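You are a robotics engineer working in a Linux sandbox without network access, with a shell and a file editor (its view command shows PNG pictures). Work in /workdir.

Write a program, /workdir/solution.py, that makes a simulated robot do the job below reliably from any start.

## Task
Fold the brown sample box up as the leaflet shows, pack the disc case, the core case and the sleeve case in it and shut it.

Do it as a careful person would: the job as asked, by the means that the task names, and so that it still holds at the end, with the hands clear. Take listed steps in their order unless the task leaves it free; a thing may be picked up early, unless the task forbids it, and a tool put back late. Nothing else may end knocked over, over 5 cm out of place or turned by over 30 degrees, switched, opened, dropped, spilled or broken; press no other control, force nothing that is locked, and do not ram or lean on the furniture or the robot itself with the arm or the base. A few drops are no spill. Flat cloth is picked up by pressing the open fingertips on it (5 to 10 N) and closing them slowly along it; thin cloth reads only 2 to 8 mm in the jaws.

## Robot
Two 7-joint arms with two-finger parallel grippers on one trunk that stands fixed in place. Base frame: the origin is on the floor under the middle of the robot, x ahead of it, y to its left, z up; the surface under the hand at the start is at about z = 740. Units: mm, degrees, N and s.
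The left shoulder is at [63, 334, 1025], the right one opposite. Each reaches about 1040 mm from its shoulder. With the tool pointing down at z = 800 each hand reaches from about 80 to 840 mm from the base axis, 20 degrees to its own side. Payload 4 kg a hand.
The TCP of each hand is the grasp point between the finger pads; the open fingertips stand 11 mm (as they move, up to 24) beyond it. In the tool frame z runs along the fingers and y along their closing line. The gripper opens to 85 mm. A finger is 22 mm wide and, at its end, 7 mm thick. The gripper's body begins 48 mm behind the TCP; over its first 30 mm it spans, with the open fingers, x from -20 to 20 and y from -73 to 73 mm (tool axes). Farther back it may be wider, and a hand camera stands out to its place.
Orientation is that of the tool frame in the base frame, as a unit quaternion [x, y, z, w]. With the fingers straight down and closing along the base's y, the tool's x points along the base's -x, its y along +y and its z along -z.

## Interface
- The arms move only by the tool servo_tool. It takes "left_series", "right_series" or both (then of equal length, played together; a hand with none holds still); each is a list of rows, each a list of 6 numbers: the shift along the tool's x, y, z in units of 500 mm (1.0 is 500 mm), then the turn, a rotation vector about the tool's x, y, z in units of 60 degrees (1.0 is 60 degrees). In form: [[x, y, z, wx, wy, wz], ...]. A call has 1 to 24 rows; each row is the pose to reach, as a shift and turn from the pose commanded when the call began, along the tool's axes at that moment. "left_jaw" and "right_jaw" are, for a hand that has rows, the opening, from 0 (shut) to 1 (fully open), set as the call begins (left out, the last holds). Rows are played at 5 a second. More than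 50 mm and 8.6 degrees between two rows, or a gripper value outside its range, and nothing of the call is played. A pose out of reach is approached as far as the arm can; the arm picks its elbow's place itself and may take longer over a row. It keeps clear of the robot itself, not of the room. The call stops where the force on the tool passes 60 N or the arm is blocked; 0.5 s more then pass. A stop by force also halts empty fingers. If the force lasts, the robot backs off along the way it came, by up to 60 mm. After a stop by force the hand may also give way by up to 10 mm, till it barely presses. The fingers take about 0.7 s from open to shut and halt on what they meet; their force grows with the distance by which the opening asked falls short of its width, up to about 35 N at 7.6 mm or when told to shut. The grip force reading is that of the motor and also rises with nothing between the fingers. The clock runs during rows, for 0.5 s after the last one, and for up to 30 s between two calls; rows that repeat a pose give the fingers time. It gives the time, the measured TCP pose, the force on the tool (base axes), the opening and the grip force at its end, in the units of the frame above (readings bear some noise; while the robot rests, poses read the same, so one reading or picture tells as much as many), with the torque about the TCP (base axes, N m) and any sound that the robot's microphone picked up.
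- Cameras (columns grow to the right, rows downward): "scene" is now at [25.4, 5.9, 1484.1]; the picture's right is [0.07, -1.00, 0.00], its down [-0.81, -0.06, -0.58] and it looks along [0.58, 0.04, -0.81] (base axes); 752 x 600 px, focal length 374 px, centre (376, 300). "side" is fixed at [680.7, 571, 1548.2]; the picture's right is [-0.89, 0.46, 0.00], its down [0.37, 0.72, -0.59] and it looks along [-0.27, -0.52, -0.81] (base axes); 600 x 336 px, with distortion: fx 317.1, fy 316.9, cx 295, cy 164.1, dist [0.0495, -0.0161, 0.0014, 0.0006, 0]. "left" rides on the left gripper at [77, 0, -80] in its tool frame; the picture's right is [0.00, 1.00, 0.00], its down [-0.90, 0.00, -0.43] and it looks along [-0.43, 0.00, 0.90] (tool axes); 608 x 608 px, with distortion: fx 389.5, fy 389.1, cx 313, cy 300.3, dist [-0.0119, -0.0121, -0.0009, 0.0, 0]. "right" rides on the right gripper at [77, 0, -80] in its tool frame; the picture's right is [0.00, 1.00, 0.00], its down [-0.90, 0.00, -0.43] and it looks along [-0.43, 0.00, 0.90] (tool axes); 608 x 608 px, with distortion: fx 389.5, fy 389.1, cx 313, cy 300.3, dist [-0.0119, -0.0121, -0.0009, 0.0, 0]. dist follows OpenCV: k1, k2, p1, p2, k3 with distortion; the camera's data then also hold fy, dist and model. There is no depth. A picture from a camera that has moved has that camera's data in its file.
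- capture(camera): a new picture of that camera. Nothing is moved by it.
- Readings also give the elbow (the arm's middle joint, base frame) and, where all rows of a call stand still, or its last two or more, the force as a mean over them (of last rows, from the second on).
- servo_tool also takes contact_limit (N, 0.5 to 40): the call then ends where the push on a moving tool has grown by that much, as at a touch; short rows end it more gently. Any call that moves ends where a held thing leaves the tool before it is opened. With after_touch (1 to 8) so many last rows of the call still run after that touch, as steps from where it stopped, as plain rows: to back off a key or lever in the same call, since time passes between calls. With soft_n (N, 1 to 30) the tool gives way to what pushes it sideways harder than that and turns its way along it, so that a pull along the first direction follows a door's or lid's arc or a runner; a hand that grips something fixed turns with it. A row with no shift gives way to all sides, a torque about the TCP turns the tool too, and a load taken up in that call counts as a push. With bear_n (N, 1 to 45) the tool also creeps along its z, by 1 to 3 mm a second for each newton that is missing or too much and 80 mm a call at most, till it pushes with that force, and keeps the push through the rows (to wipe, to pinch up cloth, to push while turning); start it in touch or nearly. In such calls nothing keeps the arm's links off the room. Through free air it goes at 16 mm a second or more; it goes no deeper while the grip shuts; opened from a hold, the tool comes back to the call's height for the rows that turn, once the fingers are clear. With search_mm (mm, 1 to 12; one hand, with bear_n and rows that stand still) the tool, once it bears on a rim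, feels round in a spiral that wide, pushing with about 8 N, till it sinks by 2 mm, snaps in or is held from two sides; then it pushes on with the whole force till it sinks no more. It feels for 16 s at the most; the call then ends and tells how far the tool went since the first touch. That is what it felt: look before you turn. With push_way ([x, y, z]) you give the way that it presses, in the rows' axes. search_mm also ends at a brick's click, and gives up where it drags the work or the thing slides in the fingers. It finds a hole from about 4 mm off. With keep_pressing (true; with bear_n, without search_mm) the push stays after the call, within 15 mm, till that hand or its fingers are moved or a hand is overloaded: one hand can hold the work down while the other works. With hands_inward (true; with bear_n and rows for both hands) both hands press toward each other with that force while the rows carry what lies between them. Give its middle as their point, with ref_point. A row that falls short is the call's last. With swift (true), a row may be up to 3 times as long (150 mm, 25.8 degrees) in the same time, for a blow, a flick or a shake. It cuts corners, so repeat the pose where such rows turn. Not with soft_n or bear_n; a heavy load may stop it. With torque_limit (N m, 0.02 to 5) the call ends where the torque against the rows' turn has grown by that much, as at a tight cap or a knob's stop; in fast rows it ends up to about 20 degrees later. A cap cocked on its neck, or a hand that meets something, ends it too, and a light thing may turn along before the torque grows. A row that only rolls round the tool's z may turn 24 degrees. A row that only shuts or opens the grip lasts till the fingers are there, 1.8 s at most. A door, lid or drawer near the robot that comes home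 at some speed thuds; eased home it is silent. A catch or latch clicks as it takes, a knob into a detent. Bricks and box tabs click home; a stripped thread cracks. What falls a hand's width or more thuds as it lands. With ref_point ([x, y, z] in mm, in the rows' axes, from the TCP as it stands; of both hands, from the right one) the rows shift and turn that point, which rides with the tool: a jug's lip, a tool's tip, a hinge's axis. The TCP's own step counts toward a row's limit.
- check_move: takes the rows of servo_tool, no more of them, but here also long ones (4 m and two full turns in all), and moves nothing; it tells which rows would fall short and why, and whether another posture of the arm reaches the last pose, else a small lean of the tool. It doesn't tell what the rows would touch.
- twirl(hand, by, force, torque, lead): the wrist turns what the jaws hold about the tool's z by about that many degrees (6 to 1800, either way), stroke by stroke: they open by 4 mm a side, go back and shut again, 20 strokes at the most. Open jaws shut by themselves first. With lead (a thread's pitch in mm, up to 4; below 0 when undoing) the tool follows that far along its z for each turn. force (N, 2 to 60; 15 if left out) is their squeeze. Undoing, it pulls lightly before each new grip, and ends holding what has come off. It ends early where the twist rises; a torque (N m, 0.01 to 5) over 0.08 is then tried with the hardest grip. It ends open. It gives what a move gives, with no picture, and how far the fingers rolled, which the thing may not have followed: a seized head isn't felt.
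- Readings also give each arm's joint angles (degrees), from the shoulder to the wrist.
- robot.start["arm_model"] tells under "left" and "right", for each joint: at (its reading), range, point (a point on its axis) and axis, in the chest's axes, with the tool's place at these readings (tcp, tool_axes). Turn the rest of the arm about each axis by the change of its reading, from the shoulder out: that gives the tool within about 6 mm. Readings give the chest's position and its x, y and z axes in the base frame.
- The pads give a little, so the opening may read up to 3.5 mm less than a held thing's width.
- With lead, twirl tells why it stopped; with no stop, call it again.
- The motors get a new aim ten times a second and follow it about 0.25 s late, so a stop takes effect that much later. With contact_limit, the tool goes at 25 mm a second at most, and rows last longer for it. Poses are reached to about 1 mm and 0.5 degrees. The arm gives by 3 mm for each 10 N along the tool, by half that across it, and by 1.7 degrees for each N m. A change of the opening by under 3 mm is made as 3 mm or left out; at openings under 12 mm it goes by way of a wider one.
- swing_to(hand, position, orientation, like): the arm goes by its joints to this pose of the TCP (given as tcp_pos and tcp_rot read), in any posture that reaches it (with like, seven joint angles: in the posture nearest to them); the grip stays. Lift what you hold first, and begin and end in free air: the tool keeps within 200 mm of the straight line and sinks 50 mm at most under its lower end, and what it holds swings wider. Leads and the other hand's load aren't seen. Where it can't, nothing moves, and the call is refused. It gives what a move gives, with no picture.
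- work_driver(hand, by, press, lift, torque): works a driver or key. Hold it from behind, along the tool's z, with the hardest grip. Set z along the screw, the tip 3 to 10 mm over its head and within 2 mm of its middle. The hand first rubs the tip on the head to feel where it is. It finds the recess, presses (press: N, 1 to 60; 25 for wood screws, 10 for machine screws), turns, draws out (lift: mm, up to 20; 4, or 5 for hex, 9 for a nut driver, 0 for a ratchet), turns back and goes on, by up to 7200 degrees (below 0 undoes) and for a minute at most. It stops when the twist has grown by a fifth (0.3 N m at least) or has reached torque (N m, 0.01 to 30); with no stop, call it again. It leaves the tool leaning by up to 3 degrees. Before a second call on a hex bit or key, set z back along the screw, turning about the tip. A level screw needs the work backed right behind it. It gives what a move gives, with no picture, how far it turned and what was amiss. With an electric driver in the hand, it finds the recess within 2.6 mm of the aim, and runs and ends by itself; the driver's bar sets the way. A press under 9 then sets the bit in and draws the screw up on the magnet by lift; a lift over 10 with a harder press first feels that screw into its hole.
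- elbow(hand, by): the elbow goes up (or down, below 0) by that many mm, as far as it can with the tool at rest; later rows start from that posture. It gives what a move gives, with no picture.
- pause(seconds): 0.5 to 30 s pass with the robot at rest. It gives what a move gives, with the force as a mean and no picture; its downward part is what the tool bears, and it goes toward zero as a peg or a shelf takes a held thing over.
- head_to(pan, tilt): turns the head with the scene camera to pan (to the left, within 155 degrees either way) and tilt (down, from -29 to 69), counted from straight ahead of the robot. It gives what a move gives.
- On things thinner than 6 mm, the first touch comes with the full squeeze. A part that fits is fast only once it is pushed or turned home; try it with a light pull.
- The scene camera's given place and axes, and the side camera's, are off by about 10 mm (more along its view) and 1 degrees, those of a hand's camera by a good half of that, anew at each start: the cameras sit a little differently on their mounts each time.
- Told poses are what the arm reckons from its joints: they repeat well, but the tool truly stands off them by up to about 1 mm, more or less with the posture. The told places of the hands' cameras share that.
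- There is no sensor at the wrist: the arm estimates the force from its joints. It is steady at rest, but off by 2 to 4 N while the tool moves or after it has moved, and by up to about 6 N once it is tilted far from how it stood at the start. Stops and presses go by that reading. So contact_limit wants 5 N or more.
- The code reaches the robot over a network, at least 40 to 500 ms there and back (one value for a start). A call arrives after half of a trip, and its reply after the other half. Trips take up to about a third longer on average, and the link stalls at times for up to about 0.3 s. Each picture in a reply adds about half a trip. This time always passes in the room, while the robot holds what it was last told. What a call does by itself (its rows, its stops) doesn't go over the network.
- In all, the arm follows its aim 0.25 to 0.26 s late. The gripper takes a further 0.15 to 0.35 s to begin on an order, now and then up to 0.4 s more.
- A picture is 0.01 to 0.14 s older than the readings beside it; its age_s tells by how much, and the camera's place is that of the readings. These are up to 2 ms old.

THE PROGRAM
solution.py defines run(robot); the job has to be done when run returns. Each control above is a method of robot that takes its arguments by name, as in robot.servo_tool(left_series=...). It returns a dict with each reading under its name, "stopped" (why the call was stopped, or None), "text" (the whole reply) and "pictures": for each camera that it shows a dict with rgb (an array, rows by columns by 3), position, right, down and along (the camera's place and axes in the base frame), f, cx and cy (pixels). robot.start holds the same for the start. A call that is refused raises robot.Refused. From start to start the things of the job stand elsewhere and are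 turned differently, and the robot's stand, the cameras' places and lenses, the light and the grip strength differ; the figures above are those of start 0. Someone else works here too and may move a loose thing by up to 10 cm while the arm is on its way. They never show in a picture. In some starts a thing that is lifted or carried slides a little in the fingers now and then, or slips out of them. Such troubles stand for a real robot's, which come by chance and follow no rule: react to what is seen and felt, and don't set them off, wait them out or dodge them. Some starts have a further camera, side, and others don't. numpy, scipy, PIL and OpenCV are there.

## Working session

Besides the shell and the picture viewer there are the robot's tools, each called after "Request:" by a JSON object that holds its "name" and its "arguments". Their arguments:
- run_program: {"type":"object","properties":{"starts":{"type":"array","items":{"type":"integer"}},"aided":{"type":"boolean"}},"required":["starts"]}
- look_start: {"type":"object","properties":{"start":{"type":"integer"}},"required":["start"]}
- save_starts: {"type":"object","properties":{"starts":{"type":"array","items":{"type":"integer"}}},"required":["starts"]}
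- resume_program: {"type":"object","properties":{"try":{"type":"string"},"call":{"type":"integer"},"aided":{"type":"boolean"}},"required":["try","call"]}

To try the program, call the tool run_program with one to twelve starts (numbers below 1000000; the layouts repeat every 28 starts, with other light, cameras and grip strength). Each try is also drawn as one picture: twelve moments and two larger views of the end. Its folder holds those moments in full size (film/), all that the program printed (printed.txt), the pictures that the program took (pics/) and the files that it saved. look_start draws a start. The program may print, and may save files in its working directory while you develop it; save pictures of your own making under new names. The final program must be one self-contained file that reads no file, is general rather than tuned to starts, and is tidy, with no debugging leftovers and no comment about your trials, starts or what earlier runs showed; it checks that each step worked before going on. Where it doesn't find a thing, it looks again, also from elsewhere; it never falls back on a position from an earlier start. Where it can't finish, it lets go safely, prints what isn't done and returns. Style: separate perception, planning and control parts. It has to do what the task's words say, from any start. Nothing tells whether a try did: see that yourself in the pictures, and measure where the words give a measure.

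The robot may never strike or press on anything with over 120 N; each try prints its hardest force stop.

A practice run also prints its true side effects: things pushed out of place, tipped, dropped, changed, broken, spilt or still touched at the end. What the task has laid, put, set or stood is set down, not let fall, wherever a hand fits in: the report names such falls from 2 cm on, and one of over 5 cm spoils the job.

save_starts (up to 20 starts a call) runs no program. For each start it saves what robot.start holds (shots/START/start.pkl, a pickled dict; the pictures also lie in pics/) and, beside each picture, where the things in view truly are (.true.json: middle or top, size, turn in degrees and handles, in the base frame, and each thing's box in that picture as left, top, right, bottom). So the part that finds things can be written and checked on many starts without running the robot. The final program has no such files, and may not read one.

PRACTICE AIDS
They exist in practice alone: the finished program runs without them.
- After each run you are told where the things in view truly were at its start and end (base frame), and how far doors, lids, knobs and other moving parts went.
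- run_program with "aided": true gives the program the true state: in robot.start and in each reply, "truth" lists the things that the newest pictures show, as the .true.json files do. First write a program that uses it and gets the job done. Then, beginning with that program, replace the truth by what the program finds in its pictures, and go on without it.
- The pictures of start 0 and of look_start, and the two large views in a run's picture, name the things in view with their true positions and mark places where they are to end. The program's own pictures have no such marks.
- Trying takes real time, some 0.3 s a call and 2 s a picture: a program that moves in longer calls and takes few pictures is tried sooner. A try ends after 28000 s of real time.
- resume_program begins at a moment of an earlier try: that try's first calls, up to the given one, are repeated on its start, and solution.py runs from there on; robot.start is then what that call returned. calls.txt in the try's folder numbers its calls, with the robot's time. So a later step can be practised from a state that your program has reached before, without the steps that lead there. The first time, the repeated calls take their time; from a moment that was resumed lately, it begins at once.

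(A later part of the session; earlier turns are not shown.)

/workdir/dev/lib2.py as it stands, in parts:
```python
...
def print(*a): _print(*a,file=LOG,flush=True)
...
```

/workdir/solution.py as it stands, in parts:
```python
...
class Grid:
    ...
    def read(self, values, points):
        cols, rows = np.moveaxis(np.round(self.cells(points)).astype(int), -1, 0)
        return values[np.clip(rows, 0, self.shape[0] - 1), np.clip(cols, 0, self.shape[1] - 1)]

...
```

```bash
cd /workdir && sed -n 1096,1165p solution.py && sed -n 1196,1222p solution.py && sed -n 1247,1318p solution.py && python3 - <<'E'
import glob,os,re
from PIL import Image, ImageDraw
rows=[]
for st in (3004,3012,3014,3021):
    r=f'runs/065_start{st}'
    L=[l.split() for l in open(r+'/calls.txt') if len(l.split())>3]
    pics=sorted(glob.glob(r+'/pics/*.png'))
    caps=[i for i,l in enumerate(L) if l[3]=='capture']
    pics=pics[len(pics)-len(caps):]
    for k in range(1,len(caps)-2):
        i,j=caps[k],caps[k+1]
        single=caps[k-1]!=i-1 and j!=i+1
        n=sum(l[3]=='servo_tool' for l in L[i:j])
        if single and n>=7 and k>5:
            print(st,[(L[m][0],L[m][3][:5],round(float(L[m][1])-float(L[m-1][1]),1)) for m in range(i,j+1)])
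            rows.append((st,[pics[k],pics[k+1],pics[k+2],pics[k+3]]))
W=380
S=Image.new('RGB',(W*4,W*len(rows)))
for y,(st,ps) in enumerate(rows):
    for x,f in enumerate(ps):
        im=Image.open(f).convert('RGB').resize((W,W)); d=ImageDraw.Draw(im); d.rectangle((0,0,150,14),fill='black'); d.text((2,1),f'{st} '+os.path.basename(f),fill='white'); S.paste(im,(x*W,y*W))
S.save('/tmp/chk/regrip.png')
L=[l.split() for l in open('runs/065_start3012/calls.txt') if len(l.split())>3]
ps=[i for i,l in enumerate(L) if l[3]=='pause']
for p in ps[3:5]:
    print([(L[m][0],L[m][3][:5],round(float(L[m][1])-float(L[m-1][1]),1)) for m in range(p-10,p+15)])
E
```

```text
    def pause(self, seconds):
        self._call(self.robot.pause, seconds=seconds)

    def go(self, hand, path, jaw=None, **options):
        return self.move({hand: path}, {} if jaw is None else {hand: jaw}, **options)

    def grip(self, hand, opening):
        """Sets the opening and gives the fingers time."""
        self.go(hand, self.aim[hand], opening, rest=4)

    def move(self, paths, jaws=(), step=45, rest=0, guard=None, carrying=False):
        """Takes the hands through their paths together, by at most step mm a row.

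        Returns False where a touch of guard newtons ended the move early.
        """
        rows, jaws, hitches = self._rows(paths, step, rest), dict(jaws), 0
        self.jaw.update(jaws)
        while any(rows.values()):
            before = dict(self.aim)
            stop = self._play({hand: poses[:24] for hand, poses in rows.items()}, jaws, guard)
            if not stop:
                rows, jaws = {hand: poses[24:] for hand, poses in rows.items()}, {}
                continue
            hitches += 1
            if "out of reach" in stop and hitches < 3:
                self.raise_elbows()
            elif guard and "force" in stop:
                return False
            elif "held thing" not in stop or carrying or hitches > 5:
                raise Mishap(stop)
            row = re.search(r"row (\d+)", stop)
            left = {hand: poses[min(int(row[1]) if row else 1, len(poses)) - 1:] for hand, poses in rows.items()}
            count = len(next(iter(left.values())))
            rows = self._rows({hand: left.get(hand, [before[hand]] * count) for hand in HANDS}, step, rest)
        return True

    def raise_elbows(self, slack=0):
        """Brings up the elbows of free arms that have sunk more than the slack away from their highest place."""
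        for hand in HANDS * 2:
            highest, _ = self.arms[hand].joints(self.pose(hand))
            if norm(self.force(hand)) < UNLOADED and norm(highest - self.reply[f"{hand}_elbow"]) > slack:
                with contextlib.suppress(Mishap):
                    self._call(self.robot.elbow, hand=hand, by=200)

    def withdraw(self, goals, height):
        """Shuts the empty hands and takes them to their goals, freeing an arm that is stuck or bent over backwards."""
        for tries_left in (2, 1, 0):
            try:
                self.travel(goals, height, dict.fromkeys(HANDS, 0))
                awkward = [hand for hand in HANDS if tries_left and self._bent_back(hand)]
            except Mishap:
                awkward = sorted(HANDS, key=lambda hand: -self.aim[hand][2, 3])
            if not awkward:
                return self.raise_elbows(slack=60)
            for hand in awkward:
                with contextlib.suppress(Mishap):
                    self.go(hand, raised(self.aim[hand], ASIDE[hand][2, 3] + 80 - self.aim[hand][2, 3]))
                with contextlib.suppress(Mishap):
                    self._swing(hand, raised(ASIDE[hand], 80))
        raise Mishap("the arms are stuck")

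    def travel(self, goals, height, jaws=(), **options):
        """Takes the hands through free air to their goals, no lower than the height on the way."""
        routes = {hand: route(self.arms[hand], self.aim[hand], goal, height, self.angles(hand)[6])
                  for hand, goal in goals.items()}
        self.move(kept_apart(routes) if len(routes) == 2 else routes, jaws, rest=1, **options)
        for hand in goals:
            if norm(self.force(hand)) < UNLOADED:
                self.aim[hand] = self.pose(hand)

    def _play(self, rows, jaws, guard):
        """One call of servo_tool; returns why it stopped, or None."""
        call = {"contact_limit": guard} if guard else {}
        for hand, poses in rows.items():
            steps = [inv(self.aim[hand]) @ M for M in poses]
            call[f"{hand}_series"] = [[*map(float, S[:3, 3] / 500), *map(float, turn_vector(S[:3, :3]) / 60)]
                                      for S in steps]
            if hand in jaws:
                call[f"{hand}_jaw"] = float(np.clip(jaws[hand] / JAW_MAX, 0, 1))
        self._call(self.robot.servo_tool, **call)
        short = (line for line in self.reply["text"].splitlines() if "out of reach" in line)
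        stop = self.reply["stopped"] or next(short, None)
        self.aim.update({hand: poses[-1] for hand, poses in rows.items()})
        for hand in HANDS:
            loaded = norm(self.force(hand)) > UNLOADED
            felt = self.loaded(hand, self.pose(hand), self.force(hand)) if loaded else self.pose(hand)
            if stop and (hand in rows or not loaded) or norm((felt - self.aim[hand])[:3, 3]) > 20:
                self.aim[hand] = felt
        return stop

    def _call(self, control, **arguments):
        try:
            self.reply = control(**arguments)
        except self.robot.Refused as refusal:
            raise Mishap(f"a move was refused ({refusal})") from refusal
        self.clicks += sum(line.count("click") for line in self.reply["text"].splitlines() if "heard" in line)

    def approach(self, box, hand, start, hold, opening=0):
        """Brings the working hand to its start and the other one over the spot it is to hold down."""
        holder = other(hand)
        self.hands.travel({hand: start, holder: backed(hold, 20)}, clear_height(box), {hand: opening, holder: 0})

    def press(self, hand, M, force):
        """Presses with the fingertips at M so that this force acts on them."""
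        path = [backed(M, 1)] * int(norm((self.hands.pose(hand) - M)[:3, 3]) > 10)
        self.hands.go(hand, path + [self.hands.loaded(hand, M, force)], step=7, rest=1)
        if self.hands.force(hand) @ force < 0.5 * (force @ force):
            raise Mishap("the holding hand does not bear on the box")

    def leave(self, hand, hold):
        self.hands.go(hand, [hold, backed(hold, 20)], step=12)

    def fold_panel(self, box, holds, recipe):
        """Folds a panel well past where it is to stay, since it springs back; returns its name."""
        stroke, hold = self.planner.panel_fold(box, holds)
        (name, camera), hand, holder = stroke.detail, stroke.hand, other(stroke.hand)
        crease, panel, angle = box.crease(name), PANELS[name], box.angles[name]
        self.approach(box, hand, finger(crease, panel.width + 6, 20, camera), hold)
        if angle < 20:
            self.press(holder, hold, 42 * Z - 0.55 * recipe.push * crease[:3, 0])
            crease = self._lift_edge(hand, crease, panel, max(angle, 0), recipe.push, camera)
        self.press(holder, hold, 22 * Z)
        self._sweep(hand, crease, panel, max(angle - 15, 20), recipe, camera)
        self.leave(holder, hold)
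        return name

    def _lift_edge(self, hand, crease, panel, angle, push, camera):
        """Pushes on the panel's edge and takes it up by friction; returns the crease's frame at the height felt."""
        hands, out, width = self.hands, crease[:3, 0], panel.width

        def felt():
            x, _, z = apply(inv(crease) @ hands.pose(hand), TIP * Z)
            return np.array([x - TIP_HALF_WIDTH, z])

        def lifting(a, share=1.0):
            force = share * push * (cosd(a) * out + sind(a) * Z) + crease_force(crease, panel, a, width)
            return hands.loaded(hand, finger(crease, edge * cosd(a), edge * (sind(a) - sind(angle)), camera), force)

        beside = finger(crease, width + 5, 0, camera)
        hands.go(hand, [raised(beside, 3), hands.loaded(hand, beside, 7 * Z)], step=7, rest=1)
        if felt()[1] > 2.3:
            raise Mishap("the finger came down on something")
        crease = raised(crease, felt()[1])
        hands.go(hand, hands.loaded(hand, finger(crease, width, 0, camera), push * out + 4 * Z), step=5, rest=1)
        edge = felt()[0] / cosd(angle)
        if edge < width - 7:
            raise Mishap("the finger did not meet the edge")
        hands.go(hand, [lifting(a) for a in span(angle + 5, 28, 8)], step=4)
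        if norm(felt() + [0, edge * sind(angle)]) < edge - 7:
            raise Mishap("the edge slipped off the finger")
        hands.go(hand, [lifting(38, 0.75), lifting(48, 0.5), lifting(52, 0.2),
                        finger(crease, width + 6, width * 0.8, camera)], step=6)
        return crease

    def _sweep(self, hand, crease, panel, first, recipe, camera):
        """Takes a panel that stands clear of the table round to the recipe's angle, and lets it back."""
        hands, width = self.hands, panel.width

        def pushing(angle):
            force = crease_force(crease, panel, angle, width - 11) * np.clip((angle - 50) / 40, 0, 1)
            return hands.loaded(hand, folding_finger(crease, width, angle, camera), force)

        way_round = [pushing(a) for a in span(first, recipe.angle, 10)]
        hands.go(hand, [finger(crease, width + 6, 2, camera), *way_round], step=7, rest=1)
        if recipe.dwell:
            hands.pause(recipe.dwell)
        way_back = [folding_finger(crease, width, a, camera) for a in span(recipe.angle - 10, 55, 15)]
        hands.go(hand, way_back + [finger(crease, width / 2 + 10, 58, camera)], step=12)

3004 [('15', 'captu', 0.1), ('16', 'servo', 1.4), ('17', 'servo', 2.3), ('18', 'servo', 2.2), ('19', 'servo', 1.3), ('20', 'servo', 1.4), ('21', 'servo', 1.4), ('22', 'servo', 1.9), ('23', 'servo', 2.6), ('24', 'captu', 0.0)]
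3012 [('251', 'captu', 0.4), ('252', 'servo', 1.8), ('253', 'servo', 2.7), ('254', 'servo', 2.2), ('255', 'servo', 1.6), ('256', 'servo', 2.2), ('257', 'servo', 1.6), ('258', 'servo', 1.7), ('259', 'servo', 4.4), ('260', 'captu', 0.3)]
3014 [('246', 'captu', 0.3), ('247', 'servo', 1.6), ('248', 'servo', 2.5), ('249', 'servo', 2.2), ('250', 'servo', 2.4), ('251', 'servo', 1.9), ('252', 'servo', 1.6), ('253', 'servo', 1.6), ('254', 'servo', 1.6), ('255', 'servo', 3.3), ('256', 'captu', 0.3)]
3021 [('218', 'captu', 0.1), ('219', 'servo', 1.2), ('220', 'servo', 2.4), ('221', 'servo', 2.1), ('222', 'servo', 1.4), ('223', 'servo', 2.0), ('224', 'servo', 1.3), ('225', 'servo', 1.4), ('226', 'servo', 3.1), ('227', 'captu', 0.1)]
[('152', 'captu', 0.5), ('153', 'servo', 6.5), ('154', 'servo', 1.3), ('155', 'servo', 2.4), ('156', 'servo', 1.8), ('157', 'servo', 2.1), ('158', 'servo', 1.8), ('159', 'servo', 2.4), ('160', 'servo', 1.6), ('161', 'servo', 4.6), ('162', 'pause', 2.8), ('163', 'servo', 2.6), ('164', 'elbow', 1.2), ('165', 'elbow', 1.1), ('166', 'servo', 1.0), ('167', 'elbow', 1.1), ('168', 'elbow', 1.2), ('169', 'servo', 1.0), ('170', 'servo', 1.6), ('171', 'servo', 1.0), ('172', 'elbow', 1.2), ('173', 'elbow', 1.1), ('174', 'servo', 1.0), ('175', 'elbow', 1.2), ('176', 'elbow', 1.1)]
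[('183', 'captu', 0.5), ('184', 'servo', 6.4), ('185', 'servo', 1.4), ('186', 'servo', 2.5), ('187', 'servo', 1.8), ('188', 'servo', 2.0), ('189', 'servo', 1.8), ('190', 'servo', 2.7), ('191', 'servo', 1.7), ('192', 'servo', 4.7), ('193', 'pause', 2.8), ('194', 'servo', 2.9), ('195', 'servo', 1.6), ('196', 'servo', 5.6), ('197', 'servo', 1.4), ('198', 'captu', 0.3), ('199', 'captu', 0.5), ('200', 'servo', 5.1), ('201', 'servo', 2.2), ('202', 'servo', 1.9), ('203', 'servo', 2.0), ('204', 'servo', 1.9), ('205', 'servo', 2.4), ('206', 'servo', 1.4), ('207', 'servo', 3.8)]
```

View /tmp/chk/regrip.png

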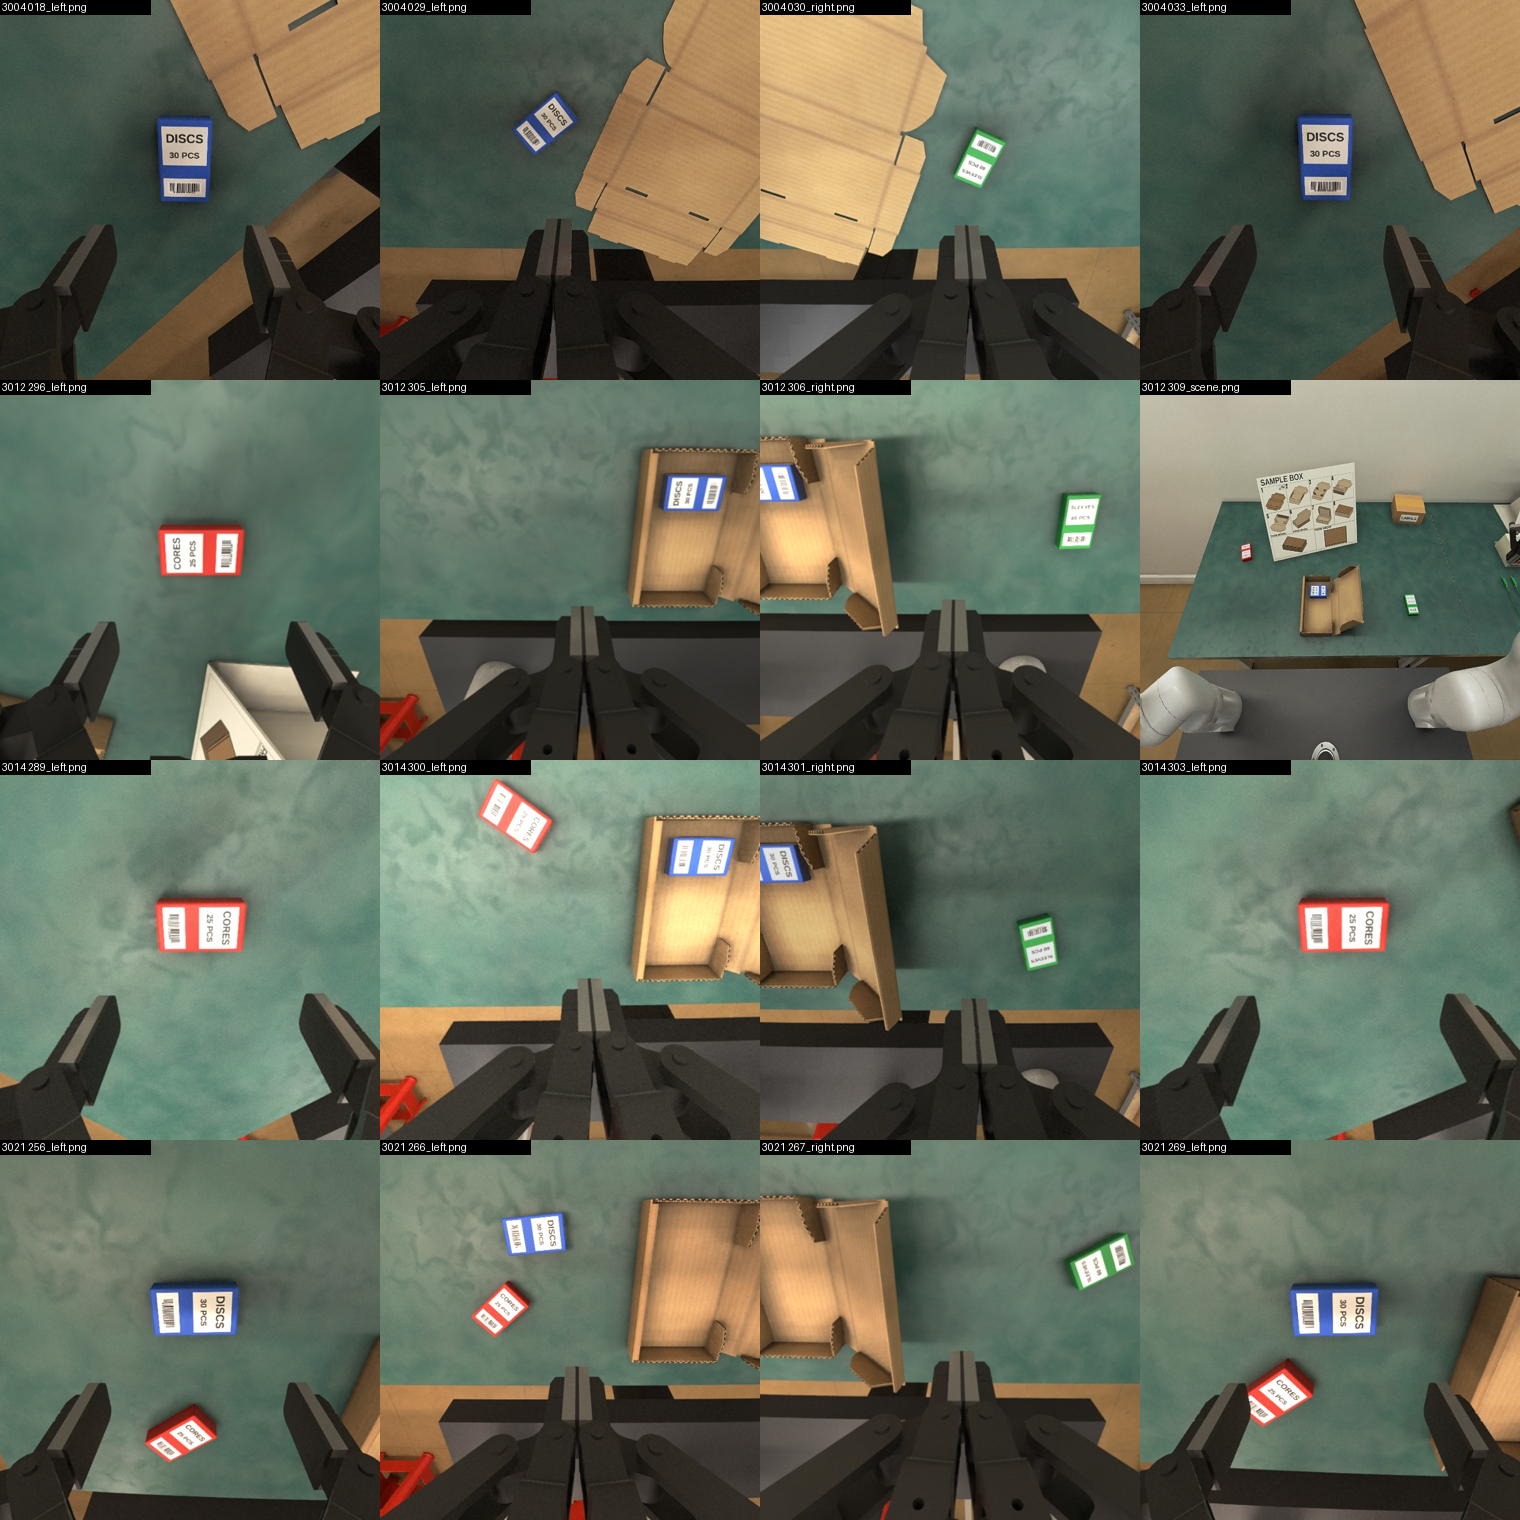

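```bash
cd /workdir && python3 - <<'E'
import glob
from PIL import Image, ImageDraw
p=sorted(glob.glob('runs/065_start3012/pics/*scene.png')); print(p)
f=sorted(glob.glob('runs/065_start3012/film/*.png'))
ims=[Image.open(x).convert('RGB').resize((752,600)) for x in (p[-2],p[-1],f[1],f[-1])]
S=Image.new('RGB',(1504,1200))
for i,(im,n) in enumerate(zip(ims,(p[-2],p[-1],f[1],f[-1]))):
    d=ImageDraw.Draw(im); d.rectangle((0,0,300,14),fill='black'); d.text((2,1),n,fill='white'); S.paste(im,(i%2*752,i//2*600))
S.save('/tmp/chk/leaflet.png')
E
md5sum solution.py runs/065_start*/solution.py | cut -c1-32 | sort | uniq -c; python3 -c "import ast;ast.parse(open('solution.py').read());print('parses')"
```

```text
['runs/065_start3012/pics/000_scene.png', 'runs/065_start3012/pics/005_scene.png', 'runs/065_start3012/pics/309_scene.png']
     13 062af1facd807991de825eeb34470653
parses
```

View /tmp/chk/leaflet.png

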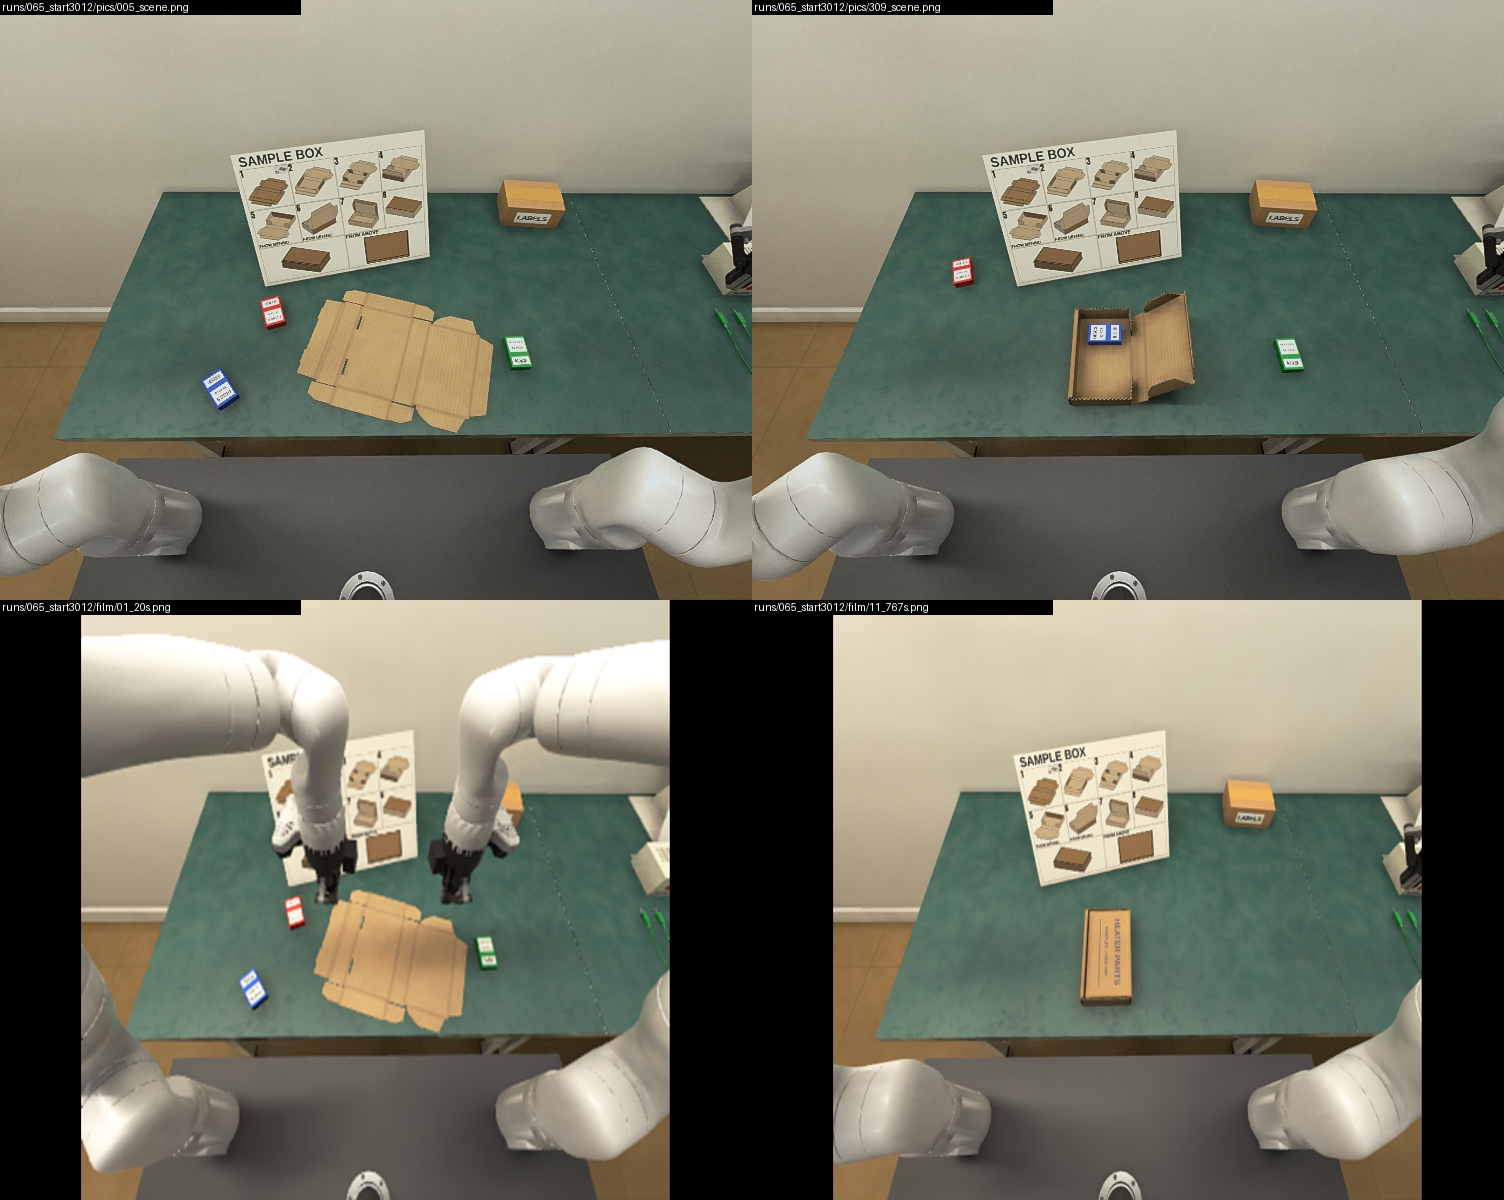

